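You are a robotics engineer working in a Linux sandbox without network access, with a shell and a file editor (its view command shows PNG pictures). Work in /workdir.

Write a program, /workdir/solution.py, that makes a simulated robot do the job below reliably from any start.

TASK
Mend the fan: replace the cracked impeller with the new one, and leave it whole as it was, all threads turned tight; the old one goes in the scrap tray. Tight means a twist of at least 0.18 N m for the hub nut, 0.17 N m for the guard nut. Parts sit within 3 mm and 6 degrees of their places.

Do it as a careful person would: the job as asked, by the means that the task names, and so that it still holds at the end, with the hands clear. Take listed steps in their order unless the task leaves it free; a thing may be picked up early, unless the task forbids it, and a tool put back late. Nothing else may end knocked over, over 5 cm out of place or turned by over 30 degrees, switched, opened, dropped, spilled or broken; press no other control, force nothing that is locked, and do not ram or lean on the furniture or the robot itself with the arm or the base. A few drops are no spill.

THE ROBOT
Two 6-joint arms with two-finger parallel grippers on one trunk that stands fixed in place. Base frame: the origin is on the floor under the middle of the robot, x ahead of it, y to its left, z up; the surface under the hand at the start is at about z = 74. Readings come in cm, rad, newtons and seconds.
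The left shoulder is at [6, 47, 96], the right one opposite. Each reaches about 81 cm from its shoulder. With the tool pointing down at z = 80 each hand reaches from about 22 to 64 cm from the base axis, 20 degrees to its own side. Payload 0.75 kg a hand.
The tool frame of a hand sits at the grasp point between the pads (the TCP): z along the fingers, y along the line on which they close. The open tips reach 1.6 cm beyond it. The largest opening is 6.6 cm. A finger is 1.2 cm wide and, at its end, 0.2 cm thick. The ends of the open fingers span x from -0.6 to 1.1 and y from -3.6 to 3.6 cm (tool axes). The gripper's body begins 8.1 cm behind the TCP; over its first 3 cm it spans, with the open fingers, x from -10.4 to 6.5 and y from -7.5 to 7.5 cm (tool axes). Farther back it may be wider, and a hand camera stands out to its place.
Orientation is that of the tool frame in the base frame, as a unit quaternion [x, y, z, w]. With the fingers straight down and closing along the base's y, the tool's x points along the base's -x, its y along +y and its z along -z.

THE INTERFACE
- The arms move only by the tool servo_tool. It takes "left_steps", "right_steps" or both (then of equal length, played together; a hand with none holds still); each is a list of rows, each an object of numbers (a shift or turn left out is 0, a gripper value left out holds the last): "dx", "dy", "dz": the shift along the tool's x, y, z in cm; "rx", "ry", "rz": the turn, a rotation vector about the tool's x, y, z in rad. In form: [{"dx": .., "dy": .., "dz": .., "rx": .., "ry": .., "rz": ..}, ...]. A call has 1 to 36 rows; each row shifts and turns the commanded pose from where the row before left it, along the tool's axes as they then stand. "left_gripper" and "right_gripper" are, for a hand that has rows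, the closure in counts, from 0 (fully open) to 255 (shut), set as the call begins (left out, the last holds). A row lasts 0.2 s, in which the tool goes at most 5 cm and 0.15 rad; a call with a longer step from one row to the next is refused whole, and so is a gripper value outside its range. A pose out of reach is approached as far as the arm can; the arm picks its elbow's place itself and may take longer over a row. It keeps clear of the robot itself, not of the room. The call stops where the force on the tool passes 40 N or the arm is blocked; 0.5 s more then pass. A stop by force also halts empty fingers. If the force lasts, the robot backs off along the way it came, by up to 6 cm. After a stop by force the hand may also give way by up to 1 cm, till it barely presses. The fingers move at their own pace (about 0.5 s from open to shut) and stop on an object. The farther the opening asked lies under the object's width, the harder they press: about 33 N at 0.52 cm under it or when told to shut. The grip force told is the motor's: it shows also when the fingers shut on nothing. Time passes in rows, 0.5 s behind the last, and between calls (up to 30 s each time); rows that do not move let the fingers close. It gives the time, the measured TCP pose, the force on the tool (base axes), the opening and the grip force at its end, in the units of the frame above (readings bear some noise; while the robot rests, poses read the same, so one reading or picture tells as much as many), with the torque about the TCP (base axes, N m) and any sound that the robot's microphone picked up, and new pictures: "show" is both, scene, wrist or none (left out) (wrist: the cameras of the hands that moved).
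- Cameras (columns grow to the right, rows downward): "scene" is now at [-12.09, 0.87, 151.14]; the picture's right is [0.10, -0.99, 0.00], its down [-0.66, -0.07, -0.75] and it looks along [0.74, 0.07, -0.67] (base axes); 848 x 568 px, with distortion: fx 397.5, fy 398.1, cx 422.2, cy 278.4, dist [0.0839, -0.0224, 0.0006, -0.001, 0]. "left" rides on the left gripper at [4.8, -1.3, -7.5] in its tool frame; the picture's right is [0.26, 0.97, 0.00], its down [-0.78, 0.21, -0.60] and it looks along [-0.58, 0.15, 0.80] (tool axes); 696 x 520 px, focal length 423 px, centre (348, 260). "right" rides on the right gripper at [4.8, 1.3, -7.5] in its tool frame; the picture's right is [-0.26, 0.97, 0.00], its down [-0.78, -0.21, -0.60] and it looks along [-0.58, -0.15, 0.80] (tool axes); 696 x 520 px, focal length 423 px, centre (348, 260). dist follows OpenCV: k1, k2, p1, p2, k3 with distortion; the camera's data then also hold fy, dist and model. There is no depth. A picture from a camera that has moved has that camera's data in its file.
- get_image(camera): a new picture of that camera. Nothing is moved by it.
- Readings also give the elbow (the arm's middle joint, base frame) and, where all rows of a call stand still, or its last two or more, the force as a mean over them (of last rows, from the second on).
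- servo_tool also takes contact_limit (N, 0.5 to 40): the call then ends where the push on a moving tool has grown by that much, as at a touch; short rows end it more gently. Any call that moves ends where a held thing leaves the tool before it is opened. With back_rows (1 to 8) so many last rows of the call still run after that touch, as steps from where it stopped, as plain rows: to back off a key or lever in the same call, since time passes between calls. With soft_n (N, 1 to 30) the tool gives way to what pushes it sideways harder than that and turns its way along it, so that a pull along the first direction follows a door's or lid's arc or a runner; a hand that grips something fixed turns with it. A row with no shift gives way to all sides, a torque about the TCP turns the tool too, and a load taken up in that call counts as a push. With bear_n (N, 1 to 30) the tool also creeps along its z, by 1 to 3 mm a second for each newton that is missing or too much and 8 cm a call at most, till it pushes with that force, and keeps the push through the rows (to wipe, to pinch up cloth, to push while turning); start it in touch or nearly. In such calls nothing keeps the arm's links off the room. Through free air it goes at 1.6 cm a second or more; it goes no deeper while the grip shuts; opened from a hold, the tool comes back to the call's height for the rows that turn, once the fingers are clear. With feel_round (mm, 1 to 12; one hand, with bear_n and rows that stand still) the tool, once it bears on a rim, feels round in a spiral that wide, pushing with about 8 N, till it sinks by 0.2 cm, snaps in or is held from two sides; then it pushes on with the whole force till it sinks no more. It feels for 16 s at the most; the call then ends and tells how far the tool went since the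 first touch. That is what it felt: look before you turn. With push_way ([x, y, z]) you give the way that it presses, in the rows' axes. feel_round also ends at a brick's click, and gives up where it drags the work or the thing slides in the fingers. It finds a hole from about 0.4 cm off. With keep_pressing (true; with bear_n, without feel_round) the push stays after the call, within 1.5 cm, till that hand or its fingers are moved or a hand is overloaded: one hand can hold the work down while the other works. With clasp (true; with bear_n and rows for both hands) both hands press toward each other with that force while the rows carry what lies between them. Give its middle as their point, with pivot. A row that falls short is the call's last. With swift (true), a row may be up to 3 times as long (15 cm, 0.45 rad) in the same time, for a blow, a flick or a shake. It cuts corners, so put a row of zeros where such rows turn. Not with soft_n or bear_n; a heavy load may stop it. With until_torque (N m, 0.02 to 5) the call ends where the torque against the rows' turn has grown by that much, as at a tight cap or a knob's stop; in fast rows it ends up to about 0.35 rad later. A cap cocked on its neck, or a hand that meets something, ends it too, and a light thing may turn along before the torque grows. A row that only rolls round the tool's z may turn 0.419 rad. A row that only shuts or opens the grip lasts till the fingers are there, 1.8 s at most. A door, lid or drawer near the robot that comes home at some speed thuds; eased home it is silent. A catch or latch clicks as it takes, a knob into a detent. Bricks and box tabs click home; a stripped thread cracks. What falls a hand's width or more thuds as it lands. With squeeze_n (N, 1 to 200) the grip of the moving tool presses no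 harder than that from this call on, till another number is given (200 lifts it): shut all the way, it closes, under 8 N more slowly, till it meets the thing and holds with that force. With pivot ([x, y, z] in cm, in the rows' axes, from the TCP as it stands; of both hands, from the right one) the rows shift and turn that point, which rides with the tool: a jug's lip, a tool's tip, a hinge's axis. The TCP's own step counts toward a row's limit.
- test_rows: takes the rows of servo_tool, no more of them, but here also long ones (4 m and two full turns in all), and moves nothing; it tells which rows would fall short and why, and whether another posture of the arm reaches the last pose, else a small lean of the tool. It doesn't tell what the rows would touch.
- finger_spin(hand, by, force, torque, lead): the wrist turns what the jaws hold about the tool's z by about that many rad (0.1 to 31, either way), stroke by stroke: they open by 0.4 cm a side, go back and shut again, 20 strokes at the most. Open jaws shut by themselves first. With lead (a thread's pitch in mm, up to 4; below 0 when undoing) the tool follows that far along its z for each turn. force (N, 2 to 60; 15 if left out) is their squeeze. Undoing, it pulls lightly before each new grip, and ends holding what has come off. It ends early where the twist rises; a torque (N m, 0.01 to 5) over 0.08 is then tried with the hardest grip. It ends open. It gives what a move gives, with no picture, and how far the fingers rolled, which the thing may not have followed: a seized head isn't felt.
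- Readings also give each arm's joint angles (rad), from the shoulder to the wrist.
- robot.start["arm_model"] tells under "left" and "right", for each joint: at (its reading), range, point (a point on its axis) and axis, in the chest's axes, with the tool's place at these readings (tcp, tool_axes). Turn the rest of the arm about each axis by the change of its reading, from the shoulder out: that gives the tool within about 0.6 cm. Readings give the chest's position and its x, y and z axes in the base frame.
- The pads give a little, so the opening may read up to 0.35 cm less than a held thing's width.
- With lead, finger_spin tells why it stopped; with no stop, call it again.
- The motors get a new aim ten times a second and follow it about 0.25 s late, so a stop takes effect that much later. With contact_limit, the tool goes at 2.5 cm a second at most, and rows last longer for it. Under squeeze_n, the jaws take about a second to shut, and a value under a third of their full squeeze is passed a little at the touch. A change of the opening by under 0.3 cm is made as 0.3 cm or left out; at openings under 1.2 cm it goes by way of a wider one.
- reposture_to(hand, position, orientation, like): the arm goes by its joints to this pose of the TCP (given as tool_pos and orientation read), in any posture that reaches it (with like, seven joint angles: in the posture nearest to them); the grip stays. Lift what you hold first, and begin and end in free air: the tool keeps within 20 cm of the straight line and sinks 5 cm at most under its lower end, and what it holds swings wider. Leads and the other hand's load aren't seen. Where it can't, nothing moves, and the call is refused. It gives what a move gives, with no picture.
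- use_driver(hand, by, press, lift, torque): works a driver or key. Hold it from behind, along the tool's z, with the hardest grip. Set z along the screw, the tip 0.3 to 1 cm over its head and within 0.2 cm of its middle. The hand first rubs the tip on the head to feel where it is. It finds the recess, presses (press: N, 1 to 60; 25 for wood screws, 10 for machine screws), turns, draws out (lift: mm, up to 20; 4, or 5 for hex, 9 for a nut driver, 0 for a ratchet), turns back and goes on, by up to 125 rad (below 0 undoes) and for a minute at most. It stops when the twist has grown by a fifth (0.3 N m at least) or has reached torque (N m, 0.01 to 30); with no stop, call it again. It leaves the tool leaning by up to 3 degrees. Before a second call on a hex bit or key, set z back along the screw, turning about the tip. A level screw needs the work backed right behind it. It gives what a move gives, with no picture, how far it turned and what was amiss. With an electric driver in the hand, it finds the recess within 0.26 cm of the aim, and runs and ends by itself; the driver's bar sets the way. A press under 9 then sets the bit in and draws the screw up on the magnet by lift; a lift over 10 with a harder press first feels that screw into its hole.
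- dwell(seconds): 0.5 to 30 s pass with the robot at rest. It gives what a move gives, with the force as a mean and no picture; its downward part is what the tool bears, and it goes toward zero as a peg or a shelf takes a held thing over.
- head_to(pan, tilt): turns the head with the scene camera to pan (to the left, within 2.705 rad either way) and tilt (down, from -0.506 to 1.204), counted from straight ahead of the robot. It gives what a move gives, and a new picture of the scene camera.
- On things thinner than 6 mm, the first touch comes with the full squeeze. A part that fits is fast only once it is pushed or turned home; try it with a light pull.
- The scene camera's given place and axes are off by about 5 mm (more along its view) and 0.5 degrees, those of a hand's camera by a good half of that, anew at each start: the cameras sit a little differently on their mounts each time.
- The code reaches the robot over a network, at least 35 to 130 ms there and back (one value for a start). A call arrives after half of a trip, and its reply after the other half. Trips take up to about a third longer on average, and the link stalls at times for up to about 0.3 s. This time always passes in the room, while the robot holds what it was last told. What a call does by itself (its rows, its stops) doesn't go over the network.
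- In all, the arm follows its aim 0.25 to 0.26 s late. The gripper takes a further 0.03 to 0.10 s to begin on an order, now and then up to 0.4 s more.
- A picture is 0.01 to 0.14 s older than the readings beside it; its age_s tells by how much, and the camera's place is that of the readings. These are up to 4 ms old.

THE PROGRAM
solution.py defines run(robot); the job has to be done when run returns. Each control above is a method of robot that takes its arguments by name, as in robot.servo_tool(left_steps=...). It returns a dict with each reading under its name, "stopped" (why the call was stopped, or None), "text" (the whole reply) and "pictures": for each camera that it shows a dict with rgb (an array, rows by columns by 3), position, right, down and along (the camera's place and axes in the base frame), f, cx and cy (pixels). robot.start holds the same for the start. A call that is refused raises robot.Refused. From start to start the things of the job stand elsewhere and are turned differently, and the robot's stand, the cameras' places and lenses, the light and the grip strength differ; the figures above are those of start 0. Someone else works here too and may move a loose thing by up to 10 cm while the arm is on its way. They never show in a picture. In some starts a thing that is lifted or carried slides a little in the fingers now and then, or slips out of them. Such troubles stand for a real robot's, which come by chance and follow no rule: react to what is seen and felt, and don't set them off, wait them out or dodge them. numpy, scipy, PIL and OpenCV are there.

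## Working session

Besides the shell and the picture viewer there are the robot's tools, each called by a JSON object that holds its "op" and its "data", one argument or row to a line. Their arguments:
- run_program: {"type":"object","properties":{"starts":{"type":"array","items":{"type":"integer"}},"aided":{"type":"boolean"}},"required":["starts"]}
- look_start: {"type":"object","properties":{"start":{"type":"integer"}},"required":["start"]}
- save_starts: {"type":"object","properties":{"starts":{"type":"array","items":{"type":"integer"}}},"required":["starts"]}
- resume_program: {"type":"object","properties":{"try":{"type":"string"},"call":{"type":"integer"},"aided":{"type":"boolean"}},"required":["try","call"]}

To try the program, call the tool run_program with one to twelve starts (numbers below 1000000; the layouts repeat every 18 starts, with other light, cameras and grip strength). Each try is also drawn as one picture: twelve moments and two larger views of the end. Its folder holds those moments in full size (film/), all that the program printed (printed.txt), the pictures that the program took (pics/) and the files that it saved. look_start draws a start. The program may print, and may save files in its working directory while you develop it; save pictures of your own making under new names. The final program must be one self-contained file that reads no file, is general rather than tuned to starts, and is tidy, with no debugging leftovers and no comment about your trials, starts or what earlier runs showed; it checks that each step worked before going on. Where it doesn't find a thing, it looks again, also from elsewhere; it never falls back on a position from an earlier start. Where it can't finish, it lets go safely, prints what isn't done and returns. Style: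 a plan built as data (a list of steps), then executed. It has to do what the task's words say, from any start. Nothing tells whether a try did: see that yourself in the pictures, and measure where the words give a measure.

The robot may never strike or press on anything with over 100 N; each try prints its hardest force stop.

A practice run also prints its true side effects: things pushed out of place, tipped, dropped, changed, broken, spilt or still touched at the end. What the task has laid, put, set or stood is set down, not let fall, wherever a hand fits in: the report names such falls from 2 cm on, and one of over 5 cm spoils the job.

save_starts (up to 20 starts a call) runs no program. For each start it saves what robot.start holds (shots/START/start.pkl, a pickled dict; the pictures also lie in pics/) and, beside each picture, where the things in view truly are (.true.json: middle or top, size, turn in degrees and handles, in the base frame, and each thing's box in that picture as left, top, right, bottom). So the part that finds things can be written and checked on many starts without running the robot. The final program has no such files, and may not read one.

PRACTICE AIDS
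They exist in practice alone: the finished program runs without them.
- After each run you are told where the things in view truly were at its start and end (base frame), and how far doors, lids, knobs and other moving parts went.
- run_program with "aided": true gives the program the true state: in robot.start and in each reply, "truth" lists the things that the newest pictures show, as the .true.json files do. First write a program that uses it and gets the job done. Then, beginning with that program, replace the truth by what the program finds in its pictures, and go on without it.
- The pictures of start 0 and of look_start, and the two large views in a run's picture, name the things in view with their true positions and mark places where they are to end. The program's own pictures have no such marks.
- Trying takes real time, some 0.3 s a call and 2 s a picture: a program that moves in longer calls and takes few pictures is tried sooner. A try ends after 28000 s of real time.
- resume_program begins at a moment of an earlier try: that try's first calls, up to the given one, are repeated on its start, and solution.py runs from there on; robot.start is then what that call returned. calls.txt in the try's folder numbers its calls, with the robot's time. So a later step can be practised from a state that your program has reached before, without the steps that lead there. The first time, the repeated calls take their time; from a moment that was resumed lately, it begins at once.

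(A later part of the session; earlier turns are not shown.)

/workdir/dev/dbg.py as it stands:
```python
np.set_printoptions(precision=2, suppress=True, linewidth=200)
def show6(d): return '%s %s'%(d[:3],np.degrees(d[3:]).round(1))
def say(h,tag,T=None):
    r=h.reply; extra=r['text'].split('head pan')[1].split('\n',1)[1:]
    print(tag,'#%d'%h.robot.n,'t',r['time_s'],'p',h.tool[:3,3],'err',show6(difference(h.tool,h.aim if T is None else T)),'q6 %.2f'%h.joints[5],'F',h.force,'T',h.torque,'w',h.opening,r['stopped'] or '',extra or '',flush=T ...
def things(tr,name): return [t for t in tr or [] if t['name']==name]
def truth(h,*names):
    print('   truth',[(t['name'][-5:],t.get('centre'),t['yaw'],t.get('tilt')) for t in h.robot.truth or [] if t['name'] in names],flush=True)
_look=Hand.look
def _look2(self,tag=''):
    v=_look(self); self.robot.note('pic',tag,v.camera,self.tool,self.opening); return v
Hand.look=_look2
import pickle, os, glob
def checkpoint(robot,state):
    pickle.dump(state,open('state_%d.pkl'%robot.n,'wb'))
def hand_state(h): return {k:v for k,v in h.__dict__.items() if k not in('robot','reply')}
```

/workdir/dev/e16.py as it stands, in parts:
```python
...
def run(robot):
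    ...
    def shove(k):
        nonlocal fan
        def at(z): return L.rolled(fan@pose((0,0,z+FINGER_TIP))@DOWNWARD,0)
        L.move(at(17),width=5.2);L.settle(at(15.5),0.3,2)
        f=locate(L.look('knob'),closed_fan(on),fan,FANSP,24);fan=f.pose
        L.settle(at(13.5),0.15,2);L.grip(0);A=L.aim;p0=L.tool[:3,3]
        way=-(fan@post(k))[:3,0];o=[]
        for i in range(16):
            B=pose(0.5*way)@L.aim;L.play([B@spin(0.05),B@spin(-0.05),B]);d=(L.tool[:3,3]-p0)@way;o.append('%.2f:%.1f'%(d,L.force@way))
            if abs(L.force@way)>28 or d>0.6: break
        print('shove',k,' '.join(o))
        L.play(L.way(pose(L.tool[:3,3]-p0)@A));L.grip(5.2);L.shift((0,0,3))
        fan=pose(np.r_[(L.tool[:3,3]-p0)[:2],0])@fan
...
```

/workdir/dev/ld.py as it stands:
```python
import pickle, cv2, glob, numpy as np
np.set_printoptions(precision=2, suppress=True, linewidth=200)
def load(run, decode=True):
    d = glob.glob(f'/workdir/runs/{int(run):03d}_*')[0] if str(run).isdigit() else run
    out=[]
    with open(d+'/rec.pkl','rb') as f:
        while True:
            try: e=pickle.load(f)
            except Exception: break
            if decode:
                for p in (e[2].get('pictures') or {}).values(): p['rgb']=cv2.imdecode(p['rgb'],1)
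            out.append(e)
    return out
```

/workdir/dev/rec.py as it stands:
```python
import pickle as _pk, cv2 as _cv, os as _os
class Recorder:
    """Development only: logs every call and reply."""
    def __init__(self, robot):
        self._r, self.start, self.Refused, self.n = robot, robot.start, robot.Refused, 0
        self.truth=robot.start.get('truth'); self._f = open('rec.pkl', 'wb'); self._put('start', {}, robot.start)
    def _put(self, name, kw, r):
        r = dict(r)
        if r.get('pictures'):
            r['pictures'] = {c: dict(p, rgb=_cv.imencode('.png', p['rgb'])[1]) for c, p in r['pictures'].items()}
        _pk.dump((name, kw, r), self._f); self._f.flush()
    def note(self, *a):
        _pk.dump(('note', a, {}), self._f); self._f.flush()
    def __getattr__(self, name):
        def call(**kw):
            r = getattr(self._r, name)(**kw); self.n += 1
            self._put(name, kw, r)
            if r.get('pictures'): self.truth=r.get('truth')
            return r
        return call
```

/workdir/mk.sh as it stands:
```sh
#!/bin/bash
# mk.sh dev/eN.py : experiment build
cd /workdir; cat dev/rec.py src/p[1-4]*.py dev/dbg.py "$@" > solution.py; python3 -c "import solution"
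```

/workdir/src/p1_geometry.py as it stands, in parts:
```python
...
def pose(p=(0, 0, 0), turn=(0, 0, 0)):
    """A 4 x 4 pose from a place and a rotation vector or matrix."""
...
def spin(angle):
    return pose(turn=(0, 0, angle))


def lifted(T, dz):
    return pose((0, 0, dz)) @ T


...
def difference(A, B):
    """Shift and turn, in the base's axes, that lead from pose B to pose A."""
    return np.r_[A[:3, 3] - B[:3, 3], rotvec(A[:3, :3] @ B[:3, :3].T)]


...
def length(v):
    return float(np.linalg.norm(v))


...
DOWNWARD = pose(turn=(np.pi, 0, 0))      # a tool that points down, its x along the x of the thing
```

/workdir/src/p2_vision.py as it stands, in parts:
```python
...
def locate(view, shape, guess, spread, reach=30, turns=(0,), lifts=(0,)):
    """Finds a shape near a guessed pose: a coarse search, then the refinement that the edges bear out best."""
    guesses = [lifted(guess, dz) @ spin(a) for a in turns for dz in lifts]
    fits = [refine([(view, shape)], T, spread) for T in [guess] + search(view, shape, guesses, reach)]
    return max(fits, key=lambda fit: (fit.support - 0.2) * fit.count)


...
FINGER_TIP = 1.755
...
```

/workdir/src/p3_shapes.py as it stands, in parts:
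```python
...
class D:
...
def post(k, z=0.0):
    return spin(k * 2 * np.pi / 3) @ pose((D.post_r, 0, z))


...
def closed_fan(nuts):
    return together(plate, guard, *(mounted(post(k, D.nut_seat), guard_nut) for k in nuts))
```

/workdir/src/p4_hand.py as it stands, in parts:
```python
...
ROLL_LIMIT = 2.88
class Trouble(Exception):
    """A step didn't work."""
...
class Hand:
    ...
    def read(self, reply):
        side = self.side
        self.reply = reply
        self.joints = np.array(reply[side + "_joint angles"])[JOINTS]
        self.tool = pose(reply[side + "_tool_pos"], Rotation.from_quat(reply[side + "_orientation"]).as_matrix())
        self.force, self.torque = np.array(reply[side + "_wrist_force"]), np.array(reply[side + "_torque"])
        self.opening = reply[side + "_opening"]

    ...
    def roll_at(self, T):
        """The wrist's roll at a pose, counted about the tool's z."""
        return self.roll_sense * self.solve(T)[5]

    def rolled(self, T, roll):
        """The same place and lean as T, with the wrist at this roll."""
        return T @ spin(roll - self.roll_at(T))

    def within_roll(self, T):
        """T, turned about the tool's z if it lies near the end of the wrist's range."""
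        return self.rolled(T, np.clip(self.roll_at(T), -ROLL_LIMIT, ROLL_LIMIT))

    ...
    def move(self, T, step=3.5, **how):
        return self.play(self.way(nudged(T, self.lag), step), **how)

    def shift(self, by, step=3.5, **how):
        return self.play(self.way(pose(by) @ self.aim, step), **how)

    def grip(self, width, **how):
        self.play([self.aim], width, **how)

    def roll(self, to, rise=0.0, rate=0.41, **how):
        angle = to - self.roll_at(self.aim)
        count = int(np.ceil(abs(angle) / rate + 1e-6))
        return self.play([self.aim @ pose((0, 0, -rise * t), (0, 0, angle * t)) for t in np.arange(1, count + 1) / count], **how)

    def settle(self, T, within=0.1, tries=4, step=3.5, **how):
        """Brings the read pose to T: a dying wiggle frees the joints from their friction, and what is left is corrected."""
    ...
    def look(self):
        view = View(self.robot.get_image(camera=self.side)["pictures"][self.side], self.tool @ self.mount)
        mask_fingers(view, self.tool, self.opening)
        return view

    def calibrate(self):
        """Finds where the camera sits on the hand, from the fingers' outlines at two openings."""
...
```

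{"op": "run_program", "data": {
  "starts": [1,10,3,19,28,21],
  "aided": true
}}

```text
start 1: the program ran to its end; ended at 285 s after 210 calls; force stops 0; side effects: none; picture: runs/020_start1/film.png
truly, at the start (base frame, cm): fan frame middle [41.7, 22.0, 79.7], turned -71.0 degrees; new impeller middle [52.4, 58.6, 76.0], turned 141.0 degrees; fan guard middle [42.7, 22.3, 86.3], turned -71.0 degrees; hub nut middle [41.7, 22.0, 85.0], turned -71.0 degrees; guard nut middle [51.1, 25.1, 85.7], turned -71.0 degrees; guard nut middle [34.3, 28.5, 85.7], turned -71.0 degrees; guard nut middle [39.7, 12.3, 85.7], turned -71.0 degrees; cracked impeller middle [41.7, 22.0, 81.8], turned -71.0 degrees; fan scrap top [37.0, -15.7, 74.4], turned -89.0 degrees; scrap tray middle [37.0, -15.7, 75.7], turned -89.0 degrees; leaflet middle [73.5, 12.2, 87.3], turned -105.0 degrees
truly, at the end (base frame, cm): fan frame middle [40.3, 24.1, 79.7], turned -80.0 degrees; new impeller middle [52.4, 58.6, 76.0], turned 141.0 degrees; fan guard middle [41.4, 24.3, 86.3], turned -80.0 degrees; hub nut middle [40.3, 24.1, 85.0], turned -80.0 degrees; guard nut middle [50.1, 25.8, 85.7], turned 71.0 degrees; guard nut middle [34.0, 31.7, 85.7], turned 64.0 degrees; guard nut middle [37.0, 14.8, 85.7], turned -74.0 degrees; cracked impeller middle [40.4, 24.1, 81.8], turned -80.0 degrees; fan scrap top [37.0, -15.7, 74.4], turned -89.0 degrees; leaflet middle [73.5, 12.2, 87.3], turned -105.0 degrees; scrap tray middle [37.0, -15.7, 75.7], turned -89.0 degrees
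TURN 1 4:-0.18 8:-0.06 13:-0.08 18:-0.05 22:-0.11 27:-0.31 31:-0.33 36:-0.07 40:-0.02 45:-0.08 50:-0.07 54:-0.03 [0.0, 54.0, 0.0]
TURN 0 4:-0.34 8:-0.38 [2.0, 144.0, 0.0]
back 0 0.36 [2.0, 144.0, 0.0]
shove 0 0.00:-3.5 0.04:-5.5 0.09:-9.4 0.13:-12.1 0.38:-12.8 0.84:-12.1
TURN 0 11:-0.06 16:-0.07 20:-0.04 25:-0.11 30:-0.05 34:-0.03 39:-0.05 43:-0.27 48:-0.08 52:-0.07 57:-0.05 61:-0.12 [62.0, 144.0, 0.0]
TURN 2 4:-0.14 8:-0.29 12:-0.38 17:-0.46 [152.0, 144.0, 11.0]
back 0 0.08 [152.0, 144.0, 6.0]
shove 2 0.01:-3.3 0.03:-4.6 0.05:-5.7 0.07:-9.0 0.12:-11.0 0.16:-11.6 0.28:-14.8 0.49:-13.5 0.76:-15.1
TURN 2 9:-0.23 13:-0.32 18:-0.39 22:-0.54 [151.0, 144.0, 12.0]
back 1 0.11 [151.0, 144.0, 5.0]
shove 2 0.01:-1.8 0.02:-3.8 0.03:-6.2 0.06:-7.6 0.10:-11.1 0.15:-13.3 0.27:-13.1 0.52:-14.4 0.85:-14.1
TURN 2 9:-0.25 13:-0.41 17:-0.42 [151.0, 143.0, 11.0]
back 0 0.13 [151.0, 143.0, 6.0]
shove 2 0.01:-3.3 0.02:-4.9 0.04:-5.9 0.07:-8.4 0.11:-11.1 0.14:-12.5 0.29:-13.9 0.49:-14.5 0.76:-16.4

start 10: the program ran to its end; ended at 317 s after 238 calls; force stops 0; side effects: none; picture: runs/020_start10/film.png
truly, at the start (base frame, cm): fan frame middle [44.7, 23.4, 79.7], turned -74.0 degrees; new impeller middle [67.6, 50.6, 76.0], turned -39.0 degrees; fan guard middle [45.7, 23.7, 86.3], turned -74.0 degrees; hub nut middle [44.7, 23.4, 85.0], turned -74.0 degrees; guard nut middle [54.2, 26.1, 85.7], turned -74.0 degrees; guard nut middle [37.6, 30.3, 85.7], turned -74.0 degrees; guard nut middle [42.3, 13.8, 85.7], turned -74.0 degrees; cracked impeller middle [44.7, 23.4, 81.8], turned -74.0 degrees; fan scrap top [43.4, -19.7, 74.4], turned -112.0 degrees; scrap tray middle [43.4, -19.7, 75.7], turned -112.0 degrees
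truly, at the end (base frame, cm): fan frame middle [46.3, 24.6, 79.7], turned -78.0 degrees; new impeller middle [67.6, 50.6, 76.0], turned -39.0 degrees; fan guard middle [47.3, 24.9, 86.3], turned -78.0 degrees; hub nut middle [46.3, 24.6, 85.0], turned -78.0 degrees; guard nut middle [56.0, 26.6, 85.7], turned 64.0 degrees; guard nut middle [39.7, 32.0, 85.7], turned 80.0 degrees; guard nut middle [43.2, 15.2, 85.7], turned 71.0 degrees; cracked impeller middle [46.3, 24.6, 81.8], turned -78.0 degrees; fan scrap top [43.4, -19.7, 74.4], turned -112.0 degrees; scrap tray middle [43.4, -19.7, 75.7], turned -112.0 degrees; leaflet middle [82.4, 5.2, 87.3], turned -82.0 degrees
TURN 1 4:-0.18 9:-0.05 13:-0.02 18:-0.05 22:-0.12 27:-0.29 31:-0.38 35:-0.48 [0.0, 29.0, 0.0]
back 1 0.07 [0.0, 22.0, 0.0]
shove 1 0.05:-7.4 0.14:-13.4 0.25:-20.5 0.54:-23.1 1.60:-14.2
TURN 1 26:-0.26 31:-0.28 34:-0.34 39:-0.41 [0.0, 29.0, 0.0]
back 1 0.03 [0.0, 22.0, 0.0]
shove 1 0.05:-5.5 0.10:-13.6 0.24:-20.2 0.84:-16.7
TURN 1 26:-0.22 31:-0.30 35:-0.37 40:-0.22 45:-0.07 50:-0.08 54:-0.07 58:-0.04 63:-0.06 68:-0.02 72:-0.01 77:-0.08 [0.0, 68.0, 0.0]
TURN 0 3:-0.55 9:-0.14 13:-0.10 18:-0.10 22:-0.05 27:-0.05 32:-0.08 36:-0.06 41:-0.09 45:-0.23 50:-0.05 54:-0.05 [52.0, 158.0, 0.0]
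TURN 2 4:-0.14 8:-0.29 12:-0.47 17:-0.55 [142.0, 158.0, 11.0]
back 1 0.14 [142.0, 158.0, 5.0]
shove 2 0.00:-1.8 0.01:-3.7 0.01:-5.2 0.03:-7.1 0.04:-10.2 0.07:-10.5 0.10:-12.2 0.26:-13.5 0.36:-13.4 0.55:-13.3 0.97:-14.4
TURN 2 8:-0.23 12:-0.44 16:-0.56 [142.0, 158.0, 12.0]
back 0 0.13 [142.0, 158.0, 7.0]
shove 2 -0.01:-1.2 -0.01:-3.8 0.00:-5.1 0.01:-7.9 0.03:-8.5 0.04:-9.6 0.07:-11.9 0.07:-13.2 0.14:-14.7 0.45:-14.9 1.34:-13.7
TURN 2 11:-0.30 15:-0.45 20:-0.11 25:-0.06 29:-0.02 34:-0.03 38:-0.04 43:-0.05 48:-0.04 52:-0.07 57:-0.08 61:-0.05 [142.0, 158.0, 58.0]

start 3: the program ran to its end; ended at 383 s after 248 calls; force stops 0; side effects: none; picture: runs/020_start3/film.png
truly, at the start (base frame, cm): fan frame middle [40.3, 10.6, 79.7], turned -91.0 degrees; new impeller middle [42.1, 39.6, 76.0], turned -129.0 degrees; fan guard middle [41.4, 10.6, 86.3], turned -91.0 degrees; hub nut middle [40.3, 10.6, 85.0], turned -91.0 degrees; guard nut middle [50.2, 10.5, 85.7], turned -91.0 degrees; guard nut middle [35.5, 19.3, 85.7], turned -91.0 degrees; guard nut middle [35.2, 2.1, 85.7], turned -91.0 degrees; cracked impeller middle [40.3, 10.6, 81.8], turned -91.0 degrees; fan scrap top [38.5, -18.6, 74.4], turned -73.0 degrees; scrap tray middle [38.5, -18.6, 75.7], turned -73.0 degrees; leaflet middle [68.0, 14.0, 87.3], turned -94.0 degrees
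truly, at the end (base frame, cm): fan frame middle [41.1, 14.9, 79.7], turned -96.0 degrees; new impeller middle [42.1, 39.6, 76.0], turned -129.0 degrees; fan guard middle [42.1, 14.9, 86.3], turned -95.0 degrees; hub nut middle [41.1, 14.9, 85.0], turned -96.0 degrees; guard nut middle [50.9, 14.0, 85.7], turned 56.0 degrees; guard nut middle [37.0, 24.0, 85.7], turned 42.0 degrees; guard nut middle [35.3, 6.9, 85.7], turned -89.0 degrees; cracked impeller middle [41.1, 14.9, 81.8], turned -96.0 degrees; fan scrap top [38.5, -18.6, 74.4], turned -73.0 degrees; leaflet middle [68.0, 14.0, 87.3], turned -94.0 degrees; scrap tray middle [38.5, -18.6, 75.7], turned -73.0 degrees
TURN 1 4:-0.14 9:-0.10 14:-0.11 18:-0.05 23:-0.14 26:-0.28 32:-0.28 36:-0.48 40:-0.07 45:-0.08 50:-0.09 55:-0.06 [0.0, 47.0, 0.0]
TURN 0 4:-0.42 8:-0.57 [1.0, 138.0, 0.0]
back 0 0.28 [1.0, 138.0, 0.0]
shove 0 0.02:-4.2 0.03:-5.1 0.07:-10.4 0.20:-10.8 0.43:-13.7 0.84:-13.0
TURN 0 11:-0.10 16:-0.06 21:-0.08 25:-0.08 30:-0.05 34:-0.06 39:-0.03 43:-0.24 48:-0.06 52:-0.05 57:-0.06 61:-0.06 [61.0, 137.0, 0.0]
TURN 2 4:-0.11 8:-0.37 13:-0.42 [151.0, 137.0, 9.0]
back 0 0.17 [151.0, 137.0, 4.0]
shove 2 0.01:-1.8 0.01:-3.4 0.03:-5.7 0.03:-7.8 0.07:-9.7 0.11:-10.3 0.14:-11.9 0.13:-13.7 0.21:-14.4 0.41:-15.0 1.17:-11.3
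TURN 2 8:-0.24 12:-0.43 16:-0.48 [151.0, 137.0, 11.0]
back 1 0.18 [151.0, 137.0, 4.0]
shove 2 -0.01:-1.7 0.00:-3.3 0.01:-5.0 0.03:-6.5 0.03:-7.9 0.06:-10.6 0.12:-11.5 0.18:-13.5 0.28:-13.3 0.41:-14.3 0.65:-16.5
TURN 2 9:-0.20 13:-0.42 17:-0.54 [151.0, 137.0, 12.0]
back 1 0.14 [151.0, 137.0, 6.0]
shove 2 -0.01:-0.7 -0.00:-3.4 0.00:-4.5 0.01:-7.1 0.02:-6.9 0.04:-9.0 0.05:-11.1 0.11:-12.4 0.22:-12.9 0.35:-14.8 0.57:-14.1 2.31:-9.0

start 19: the program ran to its end; ended at 118 s after 102 calls; force stops 0; side effects: none; picture: runs/020_start19/film.png
truly, at the start (base frame, cm): fan frame middle [41.7, 22.0, 79.7], turned -72.0 degrees; new impeller middle [52.4, 58.6, 76.0], turned 141.0 degrees; fan guard middle [42.7, 22.3, 86.3], turned -72.0 degrees; hub nut middle [41.7, 22.0, 85.0], turned -72.0 degrees; guard nut middle [51.1, 25.1, 85.7], turned -72.0 degrees; guard nut middle [34.3, 28.5, 85.7], turned -72.0 degrees; guard nut middle [39.7, 12.3, 85.7], turned -72.0 degrees; cracked impeller middle [41.7, 22.0, 81.8], turned -72.0 degrees; fan scrap top [37.0, -15.7, 74.4], turned -89.0 degrees; scrap tray middle [37.0, -15.7, 75.7], turned -89.0 degrees; leaflet middle [73.5, 12.2, 87.3], turned -105.0 degrees
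truly, at the end (base frame, cm): fan frame middle [42.7, 21.1, 79.7], turned -70.0 degrees; new impeller middle [52.4, 58.6, 76.0], turned 141.0 degrees; fan guard middle [43.7, 21.5, 86.3], turned -70.0 degrees; hub nut middle [42.7, 21.1, 85.0], turned -70.0 degrees; guard nut middle [52.0, 24.5, 85.7], turned 61.0 degrees; guard nut middle [35.1, 27.4, 85.7], turned 75.0 degrees; guard nut middle [41.0, 11.3, 85.7], turned -59.0 degrees; cracked impeller middle [42.7, 21.1, 81.8], turned -70.0 degrees; fan scrap top [37.0, -15.7, 74.4], turned -89.0 degrees; leaflet middle [73.5, 12.2, 87.3], turned -105.0 degrees; scrap tray middle [37.0, -15.7, 75.7], turned -89.0 degrees
TURN 1 3:-0.19 8:-0.05 13:-0.10 17:-0.07 22:-0.09 26:-0.34 31:-0.30 36:-0.09 41:-0.04 45:-0.08 49:-0.08 54:-0.07 [0.0, 55.0, 0.0]
TURN 0 4:-0.35 8:-0.42 [2.0, 145.0, 0.0]
back 0 0.33 [2.0, 145.0, 0.0]
out [-16.2   3.3   3.1] [ 1.72 -0.38 -0.01]
TURN 0 6:-0.14 11:-0.10 15:-0.07 19:-0.07 24:-0.06 29:-0.07 33:-0.06 38:-0.10 [40.0, 144.0, 0.0]
TURN 2 4:-0.15 8:-0.30 12:-0.51 17:-0.32 22:-0.40 26:-0.56 [131.0, 144.0, 11.0]
back 1 0.12 [131.0, 144.0, 5.0]
out [-7.1 16.6  4. ] [ 0.33 -0.93 -0.04]
TURN 2 9:-0.18 13:-0.33 17:-0.35 23:-0.26 27:-0.39 31:-0.53 36:-0.30 41:-0.36 [132.0, 145.0, 12.0]

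start 28: the program crashed; ended at 67 s after 53 calls; force stops 0; side effects: none; picture: runs/020_start28/film.png
truly, at the start (base frame, cm): fan frame middle [44.7, 23.4, 79.7], turned -74.0 degrees; new impeller middle [67.6, 50.6, 76.0], turned -39.0 degrees; fan guard middle [45.7, 23.7, 86.3], turned -74.0 degrees; hub nut middle [44.7, 23.4, 85.0], turned -74.0 degrees; guard nut middle [54.2, 26.1, 85.7], turned -74.0 degrees; guard nut middle [37.6, 30.2, 85.7], turned -74.0 degrees; guard nut middle [42.3, 13.8, 85.7], turned -74.0 degrees; cracked impeller middle [44.7, 23.4, 81.8], turned -74.0 degrees; fan scrap top [43.4, -19.8, 74.4], turned -112.0 degrees; scrap tray middle [43.4, -19.8, 75.7], turned -112.0 degrees
truly, at the end (base frame, cm): fan frame middle [42.8, 25.1, 79.7], turned -73.0 degrees; new impeller middle [67.6, 50.6, 76.0], turned -39.0 degrees; fan guard middle [43.8, 25.4, 86.3], turned -73.0 degrees; hub nut middle [42.8, 25.1, 85.0], turned -73.0 degrees; guard nut middle [52.3, 28.0, 85.7], turned -73.0 degrees; guard nut middle [35.6, 31.8, 85.7], turned 71.0 degrees; guard nut middle [40.6, 15.4, 85.7], turned -73.0 degrees; cracked impeller middle [42.8, 25.1, 81.8], turned -73.0 degrees; fan scrap top [43.4, -19.8, 74.4], turned -112.0 degrees; leaflet middle [82.4, 5.2, 87.3], turned -82.0 degrees; scrap tray middle [43.4, -19.8, 75.7], turned -112.0 degrees
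TURN 1 4:-0.18 9:-0.10 13:-0.05 18:-0.06 22:-0.10 27:-0.28 31:-0.44 36:-0.36 [0.0, 28.0, 0.0]
back 0 0.06 [0.0, 23.0, 0.0]
out [ 9.2 -9.2 -0.2] [-1.98  1.51  0.06]
TURN 1 26:-0.21 31:-0.37 35:-0.45 40:-0.07 45:-0.06 49:-0.05 54:-0.04 59:-0.04 [0.0, 53.0, 0.0]
Traceback (most recent call last):
  File "solution.py", line 589, in run
    nut=approach(k,r)
  File "solution.py", line 554, in approach
    nut=centre(nut,2.7,roll,0.2)
  File "solution.py", line 542, in centre
    if f.support<0.5: raise Trouble('lost')
                      ^^^^^^^^^^^^^^^^^^^^^
<run_path>.Trouble: lost

start 21: the program crashed; ended at 114 s after 89 calls; force stops 0; side effects: none; picture: runs/020_start21/film.png
truly, at the start (base frame, cm): fan frame middle [40.3, 10.6, 79.7], turned -91.0 degrees; new impeller middle [42.1, 39.6, 76.0], turned -129.0 degrees; fan guard middle [41.4, 10.6, 86.3], turned -91.0 degrees; hub nut middle [40.3, 10.6, 85.0], turned -91.0 degrees; guard nut middle [50.2, 10.5, 85.7], turned -91.0 degrees; guard nut middle [35.5, 19.3, 85.7], turned -91.0 degrees; guard nut middle [35.2, 2.1, 85.7], turned -91.0 degrees; cracked impeller middle [40.3, 10.6, 81.8], turned -91.0 degrees; fan scrap top [38.5, -18.6, 74.4], turned -73.0 degrees; scrap tray middle [38.5, -18.6, 75.7], turned -73.0 degrees
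truly, at the end (base frame, cm): fan frame middle [41.0, 12.6, 79.7], turned -93.0 degrees; new impeller middle [42.1, 39.6, 76.0], turned -129.0 degrees; fan guard middle [42.0, 12.5, 86.3], turned -93.0 degrees; hub nut middle [41.0, 12.6, 85.0], turned -93.0 degrees; guard nut middle [50.9, 12.1, 85.7], turned 33.0 degrees; guard nut middle [36.5, 21.4, 85.7], turned 50.0 degrees; guard nut middle [35.6, 4.3, 85.7], turned -93.0 degrees; cracked impeller middle [41.0, 12.6, 81.8], turned -93.0 degrees; fan scrap top [38.5, -18.6, 74.4], turned -73.0 degrees; scrap tray middle [38.5, -18.6, 75.7], turned -73.0 degrees; leaflet middle [68.0, 14.0, 87.3], turned -94.0 degrees
TURN 1 nan:-0.14 nan:-0.10 nan:-0.09 nan:-0.08 nan:-0.09 nan:-0.33 nan:-0.35 nan:-0.37 [28.0, 0.0]
back 0 0.06 [23.0, 0.0]
out [  8.5 -11.4   0. ] [-1.48  1.77  0.  ]
TURN 1 nan:-0.13 nan:-0.36 nan:-0.34 nan:-0.08 nan:-0.07 nan:0.00 nan:-0.05 nan:-0.09 [52.0, 0.0]
TURN 0 4:-0.36 8:-0.44 [1.0, 143.0, 0.0]
back 0 0.42 [1.0, 143.0, 0.0]
out [-15.8   8.2  -0.6] [ 2.03 -1.    0.03]
TURN 0 5:-0.22 9:-0.15 14:-0.11 19:-0.09 24:-0.02 28:-0.06 33:-0.06 37:-0.08 [34.0, 143.0, 0.0]
Traceback (most recent call last):
  File "solution.py", line 589, in run
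    nut=approach(k,r)
  File "solution.py", line 554, in approach
    nut=centre(nut,2.7,roll,0.2)
  File "solution.py", line 542, in centre
    if f.support<0.5: raise Trouble('lost')
                      ^^^^^^^^^^^^^^^^^^^^^
<run_path>.Trouble: lost
```

```bash
cd /workdir
cat > dev/e17.py <<'E'
FANSP=(1,1,1,.06,.06,.1)
NUTSP=(.4,.4,.3,.001,.001,.001)
def run(robot):
    robot=Recorder(robot)
    L=Hand(robot,'left')
    fan=pose((46.3,24.6,74),(0,0,np.radians(-78+90)))
    L.move(L.rolled(pose((38,45,98))@DOWNWARD,0))
    f=L.calibrate()
    L.move(L.rolled(pose(fan[:3,3]+[0,0,28])@DOWNWARD,0),width=3.2)
    on=[0,1,2]
    f=locate(L.look('top'),closed_fan(on),fan,FANSP,60,(-.08,0,.08),(-1,0,1));fan=f.pose
    def centre(nut,z,roll,tol=0.15,look_first=False):
        for i in range(4):
            def goal(): return L.rolled(nut@pose((0,0,z+FINGER_TIP))@DOWNWARD,roll)@pose((0.08,0,0))
            if i or not look_first: L.settle(goal(),tol,tries=2)
            f=locate(L.look('open'),guard_nut,nut,NUTSP,18)
            if f.support<0.5: raise Trouble('lost')
            nut=f.pose;e=difference(L.tool,goal())
            if length(e[:2])<tol and abs(e[2])<1.5*tol: break
        print('  c',i,e[:3],end='')
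        return nut
    def approach(k,roll):
        nonlocal fan
        def at(z): return L.within_roll(fan@post(k,z+FINGER_TIP)@DOWNWARD)
        L.move(at(16),width=3.1)
        L.settle(at(14),0.3,2)
        f=locate(L.look('nut'),closed_fan(on),fan,FANSP,24);fan=f.pose
        nut=fan@post(k,D.nut_seat+0.04)
        L.roll(roll)
        nut=centre(nut,2.7,roll,0.2)
        return centre(nut,1.5,roll)
    def put(xy,below):
        L.shift((0,0,97-L.aim[2,3]))
        T=L.rolled(pose(np.r_[xy,97],fan[:3,:3])@DOWNWARD,L.roll_at(L.aim)*0.9);L.move(T)
        L.move(lifted(T,74+below+2.5-97));say(L,'over');L.look('over')
        L.shift((0,0,-5),0.25,contact_limit=4);say(L,'touch');L.look('touch')
        L.grip(min(6.6,L.opening+1.2));L.shift((0,0,3),1);L.look('put');truth(L,'guard nut','fan guard')
        L.shift((0,0,97-L.aim[2,3]))
    for k,spot in ((2,(50,48)),(1,(55,44)),(0,(45,52))):
        nut=approach(k,ROLL_LIMIT);seat=nut
        for n in range(8):
            if n:
                L.grip(3.1);L.roll(ROLL_LIMIT,rise=-0.06*(n<5))
                nut=centre(nut,1.5-0.06*min(n,4),ROLL_LIMIT,0.25,True);print(' rise %.2f'%(nut-seat)[2,3])
            L.grip(0);L.roll(-ROLL_LIMIT,rise=0.09);nut=lifted(nut,0.09)
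        for i in range(8): L.shift((0,0,0.35));print('%.2f:%.1f'%(L.tool[2,3],L.force[2]),end=' ')
        L.look('lift');truth(L,'guard nut','fan frame');on.remove(k)
        put(spot,FINGER_TIP+1.25)
    L.grip(6.6)
    for k in range(3):
        for z,a in ((16,0),(12.5,0),(13.2,1.57),(13.2,3.14)):
            T=L.within_roll(fan@post(k,z+FINGER_TIP)@spin(a)@DOWNWARD)
            if z==12.5: L.grip(2.0)
            if z==13.2: L.shift((0,0,1))
            L.move(T);L.grip(L.opening);L.look('eye')
        L.shift((0,0,4))
    checkpoint(robot,dict(L=hand_state(L),fan=fan))
    def at(z): return L.rolled(fan@pose((0,0,z+FINGER_TIP))@DOWNWARD,0)
    for z,tol in ((20,0.5),(15.5,0.2)):
        T=at(z);L.settle(T,tol,width=5.2)
        f=locate(L.look('knob'),closed_fan(on),fan,FANSP,24);print('fan',f.support,show6(difference(f.pose@post(k,12),fan@post(k,12))));fan=f.pose
    T=at(13.4);L.settle(T,0.1);L.grip(0);say(L,'knob',T);L.look('held')
    for i in range(10): L.shift((0,0,0.4));print('%.2f:%.1f'%(L.tool[2,3],L.force[2]),end=' ')
    L.look('held');truth(L,'fan guard','fan frame')
    put((33,52),FINGER_TIP+3.3)
    checkpoint(robot,dict(L=hand_state(L),fan=fan))
    L.grip(6.6)
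    for z,yaw in ((28,0),(28,2),(28,-2),(19,-2),(19,0),(19,2),(15,2),(15,0),(15,-2)):
        L.move(L.rolled(fan@pose((0,0,z))@DOWNWARD,yaw)@pose((0,0,0)));L.grip(6.6);L.look('frame')
    for k in range(3):
        L.move(L.within_roll(fan@post(k,18)@DOWNWARD));L.grip(6.6);L.look('post')
        L.move(L.within_roll(fan@post(k,14.5)@DOWNWARD));L.grip(6.6);L.look('post')
        L.shift((0,0,3))
    checkpoint(robot,dict(L=hand_state(L),fan=fan))
E
./mk.sh dev/e17.py; tail -3 runs/020_start10/calls.txt
```

```text
236 313.8 s servo_tool
237 315.7 s servo_tool
238 316.5 s servo_tool
```

{"op": "resume_program", "data": {
  "try": "020_start10",
  "call": 238,
  "aided": true
}}

```text
start 10: the program crashed; ended at 317 s after 0 calls; force stops 0; side effects: none; picture: runs/021_start10/film.png
truly, at the start (base frame, cm): fan frame middle [44.7, 23.4, 79.7], turned -74.0 degrees; new impeller middle [67.6, 50.6, 76.0], turned -39.0 degrees; fan guard middle [45.7, 23.7, 86.3], turned -74.0 degrees; hub nut middle [44.7, 23.4, 85.0], turned -74.0 degrees; guard nut middle [54.2, 26.1, 85.7], turned -74.0 degrees; guard nut middle [37.6, 30.3, 85.7], turned -74.0 degrees; guard nut middle [42.3, 13.8, 85.7], turned -74.0 degrees; cracked impeller middle [44.7, 23.4, 81.8], turned -74.0 degrees; fan scrap top [43.4, -19.7, 74.4], turned -112.0 degrees; scrap tray middle [43.4, -19.7, 75.7], turned -112.0 degrees
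truly, at the end (base frame, cm): fan frame middle [46.3, 24.6, 79.7], turned -78.0 degrees; new impeller middle [67.6, 50.6, 76.0], turned -39.0 degrees; fan guard middle [47.3, 24.9, 86.3], turned -78.0 degrees; hub nut middle [46.3, 24.6, 85.0], turned -78.0 degrees; guard nut middle [56.0, 26.6, 85.7], turned 64.0 degrees; guard nut middle [39.7, 32.0, 85.7], turned 80.0 degrees; guard nut middle [43.2, 15.2, 85.7], turned 71.0 degrees; cracked impeller middle [46.3, 24.6, 81.8], turned -78.0 degrees; fan scrap top [43.4, -19.7, 74.4], turned -112.0 degrees; scrap tray middle [43.4, -19.7, 75.7], turned -112.0 degrees; leaflet middle [82.4, 5.2, 87.3], turned -82.0 degrees
Traceback (most recent call last):
  File "solution.py", line 524, in run
    L=Hand(robot,'left')
  File "solution.py", line 386, in __init__
    self.mount = inverse(self.tool) @ camera_pose(robot.start["pictures"][side])
                                                  ~~~~~~~~~~~~~~~~~~~~~~~^^^^^^
KeyError: 'left'
```

```bash
cd /workdir; python3 - <<'E'
s=open('dev/rec.py').read()
s=s.replace("""self._put('start', {}, robot.start)""","""self._put('start', {}, robot.start)
        if len(robot.start.get('pictures') or {})<3:
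            self.start=dict(robot.start); self.start['pictures']={c:self.get_image(camera=c)['pictures'][c] for c in ('left','right','scene')}""")
open('dev/rec.py','w').write(s)
E
./mk.sh dev/e17.py
```

```text
(no output)
```

{"op": "resume_program", "data": {
  "try": "020_start10",
  "call": 238,
  "aided": true
}}

```text
start 10: the program ran to its end; ended at 854 s after 347 calls; force stops 0; side effects: none; picture: runs/022_start10/film.png
truly, at the start (base frame, cm): fan frame middle [44.7, 23.4, 79.7], turned -74.0 degrees; new impeller middle [67.6, 50.6, 76.0], turned -39.0 degrees; fan guard middle [45.7, 23.7, 86.3], turned -74.0 degrees; hub nut middle [44.7, 23.4, 85.0], turned -74.0 degrees; guard nut middle [54.2, 26.1, 85.7], turned -74.0 degrees; guard nut middle [37.6, 30.3, 85.7], turned -74.0 degrees; guard nut middle [42.3, 13.8, 85.7], turned -74.0 degrees; cracked impeller middle [44.7, 23.4, 81.8], turned -74.0 degrees; fan scrap top [43.4, -19.7, 74.4], turned -112.0 degrees; scrap tray middle [43.4, -19.7, 75.7], turned -112.0 degrees
truly, at the end (base frame, cm): fan frame middle [46.3, 24.7, 79.7], turned -78.0 degrees; new impeller middle [67.6, 50.6, 76.0], turned -39.0 degrees; fan guard middle [34.0, 52.8, 76.0], turned -40.0 degrees; hub nut middle [46.3, 24.7, 85.0], turned -78.0 degrees; guard nut middle [45.5, 52.1, 75.1], turned -171.0 degrees; guard nut middle [55.4, 43.8, 75.1], turned -164.0 degrees; guard nut middle [50.4, 47.7, 75.1], turned -149.0 degrees; cracked impeller middle [46.3, 24.7, 81.8], turned -78.0 degrees; fan scrap top [43.4, -19.7, 74.4], turned -112.0 degrees; scrap tray middle [43.4, -19.7, 75.7], turned -112.0 degrees; leaflet middle [82.4, 5.2, 87.3], turned -82.0 degrees
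2]  c 0 [-0.01 -0.03  0.24] rise 0.10
  c 0 [-0.02  0.07  0.3 ] rise 0.20
  c 0 [ 0.09 -0.06  0.35] rise 0.34
  c 1 [-0.03 -0.03  0.12] rise 0.39
  c 0 [0.   0.08 0.13] rise 0.51
  c 0 [0.04 0.02 0.12] rise 0.59
  c 0 [-0.04 -0.06  0.2 ] rise 0.62
88.44:-1.1 88.56:-1.3 88.83:-0.9 88.89:-1.4 89.06:-1.6 89.32:-1.4 89.74:-2.1 90.12:-1.4    truth [('frame', [46.3, 24.7, 79.7], -78.0, 0), ('d nut', [55.7, 26.8, 88.1], 177.0, 1), ('d nut', [55.4, 43.8, 75.1], -164.0, 0), ('d nut', [50.4, 47.7, 75.1], -149.0, 0)]
over #211 t 678.9 p [45.52 51.95 80.51] err [ 0.43 -0.03  1.56] [-0.2 -0.6 -0.2] q6 2.59 F [ 0.  -0.7  0. ] T [-0.02  0.04  0.  ] w 2.28  
touch #213 t 682.7 p [45.4  51.92 77.22] err [0. 0. 0.] [0. 0. 0.] q6 2.59 F [0.  0.6 1.3] T [ 0.04 -0.05 -0.02] w 2.28 stopped in row 15 (left hand): the force on the tool changed by as much as was asked; the commanded pose now lies on the row's line, as far along as the tool got ["stopped in row 15 (left hand): the force on the tool changed by as much as was asked; the commanded pose now lies on the row's line, as far along as the tool got"]
   truth [('guard', [47.3, 24.9, 86.3], -78.0, 0), ('d nut', [45.5, 52.1, 75.1], -171.0, 0), ('d nut', [55.4, 43.8, 75.1], -164.0, 0), ('d nut', [50.4, 47.7, 75.1], -149.0, 0)]
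fan 0.8205487044120859 [ 0.22  0.06 -0.08] [-0.4 -1.   0.2]
fan 0.727667847776873 [-0.   -0.04  0.03] [ 0.1  1.  -0.6]
knob #276 t 767.8 p [46.5  24.91 88.95] err [-0.04 -0.    0.05] [-0.   0.1  0. ] q6 -0.00 F [-2.2 -0.3  0.3] T [-0.02 -0.02  0.03] w 3.78  
89.03:-1.3 89.10:-1.0 89.28:-2.5 89.41:-3.8 89.81:-3.1 90.16:-2.2 90.49:-2.4 90.85:-2.5 91.36:-3.2 91.68:-1.7    truth [('frame', [46.3, 24.7, 79.7], -78.0, 0), ('guard', [47.0, 25.1, 89.1], -78.0, 4)]
over #291 t 781.2 p [33.3  51.77 82.21] err [0.13 0.06 0.65] [-0.1 -0.4 -0.1] q6 -0.01 F [ 0.3  0.  -0.3] T [ 0.02  0.05 -0.04] w 3.78  
touch #293 t 785.0 p [33.32 51.78 78.83] err [0. 0. 0.] [0. 0. 0.] q6 -0.01 F [ 0.3 -0.2 -1.2] T [0.   0.01 0.06] w 3.78 stopped in row 15 (left hand): the force on the tool changed by as much as was asked; the commanded pose now lies on the row's line, as far along as the tool got ["stopped in row 15 (left hand): the force on the tool changed by as much as was asked; the commanded pose now lies on the row's line, as far along as the tool got"]
   truth [('guard', [34.0, 52.8, 76.0], -40.0, 2), ('d nut', [45.5, 52.1, 75.1], -171.0, 0), ('d nut', [55.4, 43.8, 75.1], -164.0, 0), ('d nut', [50.4, 47.7, 75.1], -149.0, 0)]
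```

```bash
cd /workdir; cut -c1-200 runs/022_start10/printed.txt | head -30; ls runs/022_start10; python3 dev/sh.py runs/022_start10 -t eye -c 40,340,150,550 -s 1.15 -n 4 -g 0.6
```

```text
  c 0 [ 0.08  0.13 -0.03]  c 0 [ 0.1  -0.02 -0.08]  c 0 [ 0.02  0.05 -0.05] rise 0.12
  c 0 [ 0.07 -0.08  0.07] rise 0.18
  c 0 [ 0.08 -0.05  0.15] rise 0.27
  c 0 [ 0.09 -0.07  0.25] rise 0.35
  c 0 [ 0.1  -0.1   0.25] rise 0.47
  c 0 [ 0.07 -0.07  0.32] rise 0.53
  c 1 [0.03 0.04 0.19] rise 0.57
88.23:-0.4 88.33:-0.8 88.41:-1.6 88.56:-1.7 88.94:-1.4 89.24:-2.3 89.61:-1.2 90.01:-1.5    truth [('frame', [46.3, 24.6, 79.7], -78.0, 0), ('d nut', [56.0, 26.6, 85.7], 64.0, 0), ('d nut', [39.7, 32.0
over #71 t 435.2 p [50.32 47.77 79.57] err [ 0.64 -0.46  1.84] [-1.6 -1.4  0.4] q6 2.58 F [ 0.2 -0.2  0.3] T [ 0.    0.05 -0.03] w 2.25  
touch #73 t 437.9 p [50.37 47.6  77.57] err [0. 0. 0.] [0. 0. 0.] q6 2.59 F [-0.3  0.1  3.1] T [-0.04  0.04 -0.03] w 2.25 stopped in row 10 (left hand): the force on the tool changed by as much as was
   truth [('guard', [47.3, 24.9, 86.3], -78.0, 0), ('d nut', [56.0, 26.6, 85.7], 64.0, 0), ('d nut', [39.7, 32.0, 85.7], 80.0, 0), ('d nut', [50.4, 47.7, 75.1], -149.0, 0)]
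  c 1 [ 0.01 -0.05  0.04]  c 0 [-0.06  0.09  0.  ]  c 0 [0.03 0.06 0.08] rise 0.11
  c 0 [0.02 0.   0.17] rise 0.18
  c 0 [0.05 0.1  0.27] rise 0.25
  c 0 [-0.01 -0.    0.36] rise 0.35
  c 1 [0.01 0.03 0.08] rise 0.40
  c 0 [-0.06  0.01  0.06] rise 0.53
  c 0 [-0.03  0.14  0.13] rise 0.52
88.24:-1.4 88.43:-2.2 88.72:-1.3 89.16:-1.3 89.50:-1.4 89.87:-1.4 90.14:-1.2 90.47:-2.1    truth [('frame', [46.3, 24.7, 79.7], -79.0, 0), ('d nut', [56.0, 26.7, 85.7], 63.0, 0), ('d nut', [39.3, 32.3
over #141 t 555.0 p [55.24 43.81 80.42] err [0.2  0.02 1.54] [ 0.1 -0.6 -0.1] q6 2.60 F [0.2 0.  0.8] T [-0.01  0.    0.01] w 2.31  
touch #143 t 559.0 p [55.33 43.84 76.99] err [0. 0. 0.] [0. 0. 0.] q6 2.60 F [-0.8 -0.1  4.1] T [-0.02  0.03  0.01] w 2.31 stopped in row 16 (left hand): the force on the tool changed by as much as wa
   truth [('guard', [47.3, 24.9, 86.3], -78.0, 0), ('d nut', [56.0, 26.7, 85.7], 63.0, 0), ('d nut', [55.4, 43.8, 75.1], -164.0, 0), ('d nut', [50.4, 47.7, 75.1], -149.0, 0)]
  c 0 [-0.06  0.02 -0.12]  c 0 [0.1  0.02 0.22]  c 0 [-0.01 -0.03  0.24] rise 0.10
  c 0 [-0.02  0.07  0.3 ] rise 0.20
  c 0 [ 0.09 -0.06  0.35] rise 0.34
  c 1 [-0.03 -0.03  0.12] rise 0.39
  c 0 [0.   0.08 0.13] rise 0.51
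  c 0 [0.04 0.02 0.12] rise 0.59
  c 0 [-0.04 -0.06  0.2 ] rise 0.62
88.44:-1.1 88.56:-1.3 88.83:-0.9 88.89:-1.4 89.06:-1.6 89.32:-1.4 89.74:-2.1 90.12:-1.4    truth [('frame', [46.3, 24.7, 79.7], -78.0, 0), ('d nut', [55.7, 26.8, 88.1], 177.0, 1), ('d nut', [55.4, 43.
calls.txt
film
film.png
pics
printed.txt
rec.pkl
solution.py
state_268.pkl
state_298.pkl
state_347.pkl
```

View /workdir/v/a.png

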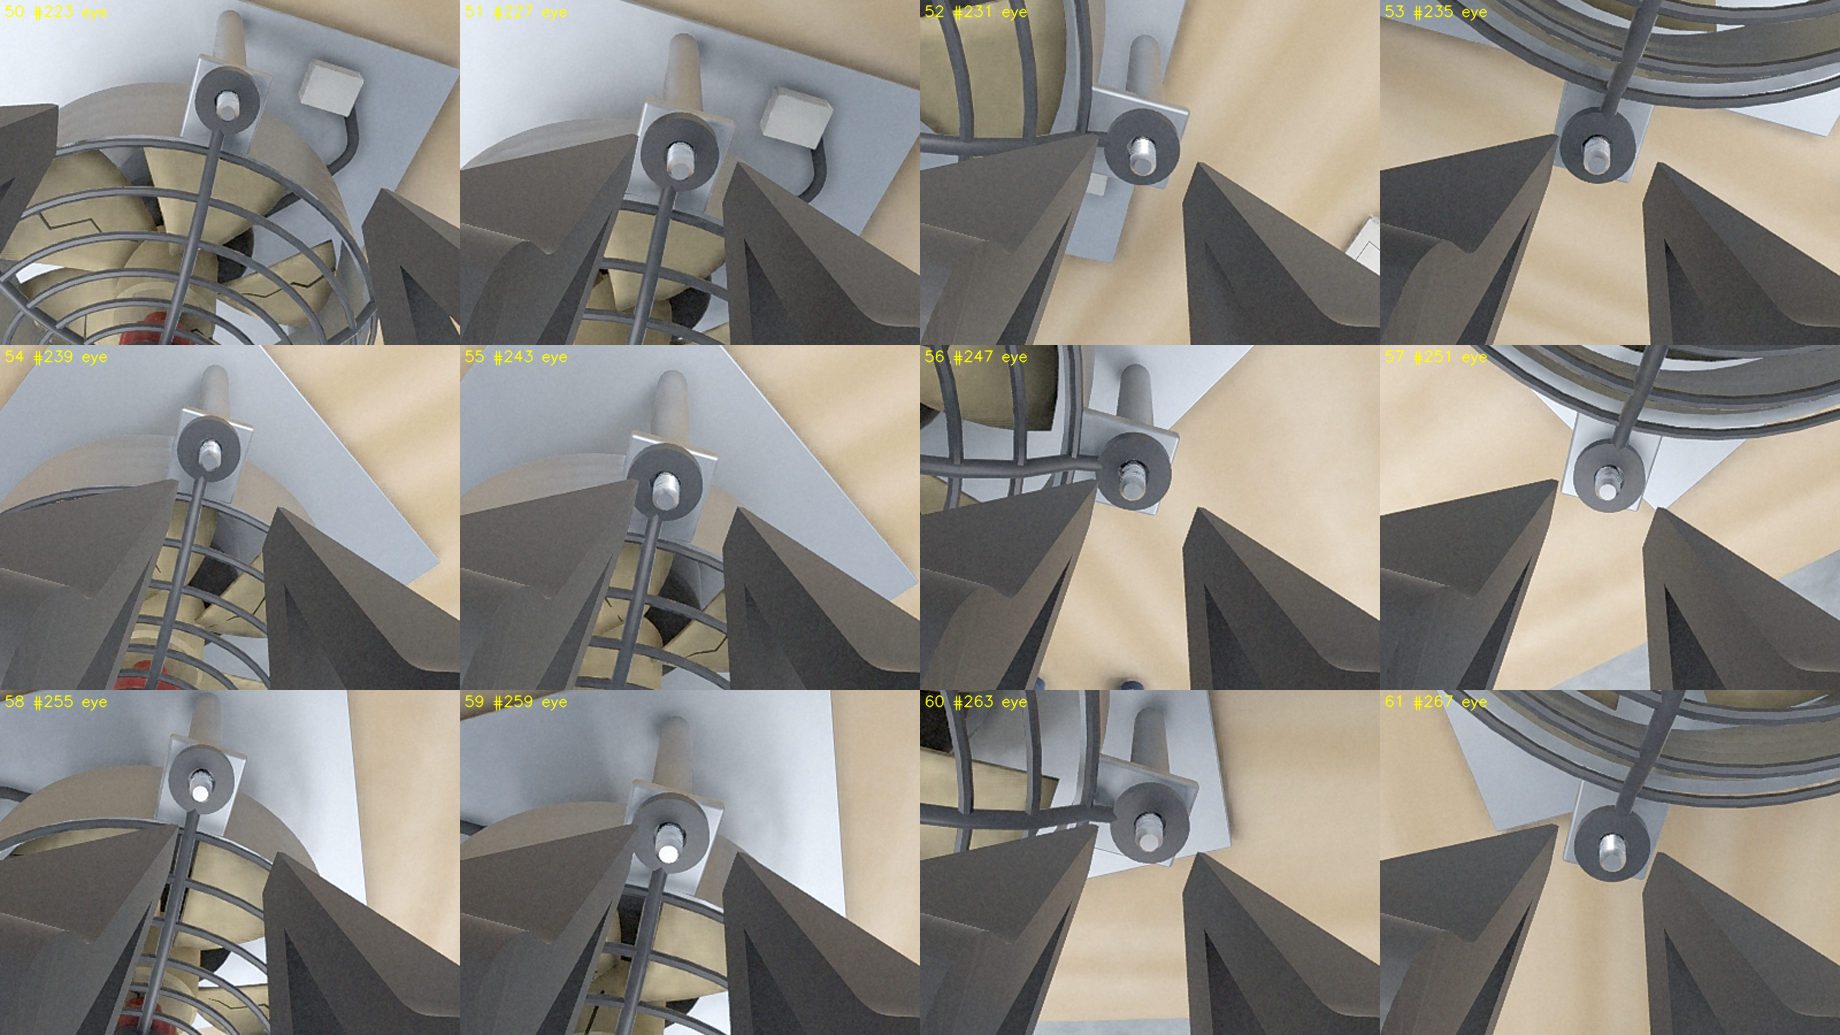

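```bash
cd /workdir; python3 dev/sh.py runs/022_start10 -t frame -c 0,520,0,696 -s 0.9 -n 3 -g 0.7; cp v/a.png v/b.png; python3 dev/sh.py runs/022_start10 -t post,held,put,over -c 0,520,0,696 -s 0.65 -n 4 -g 0.7
```

```text
(no output)
```

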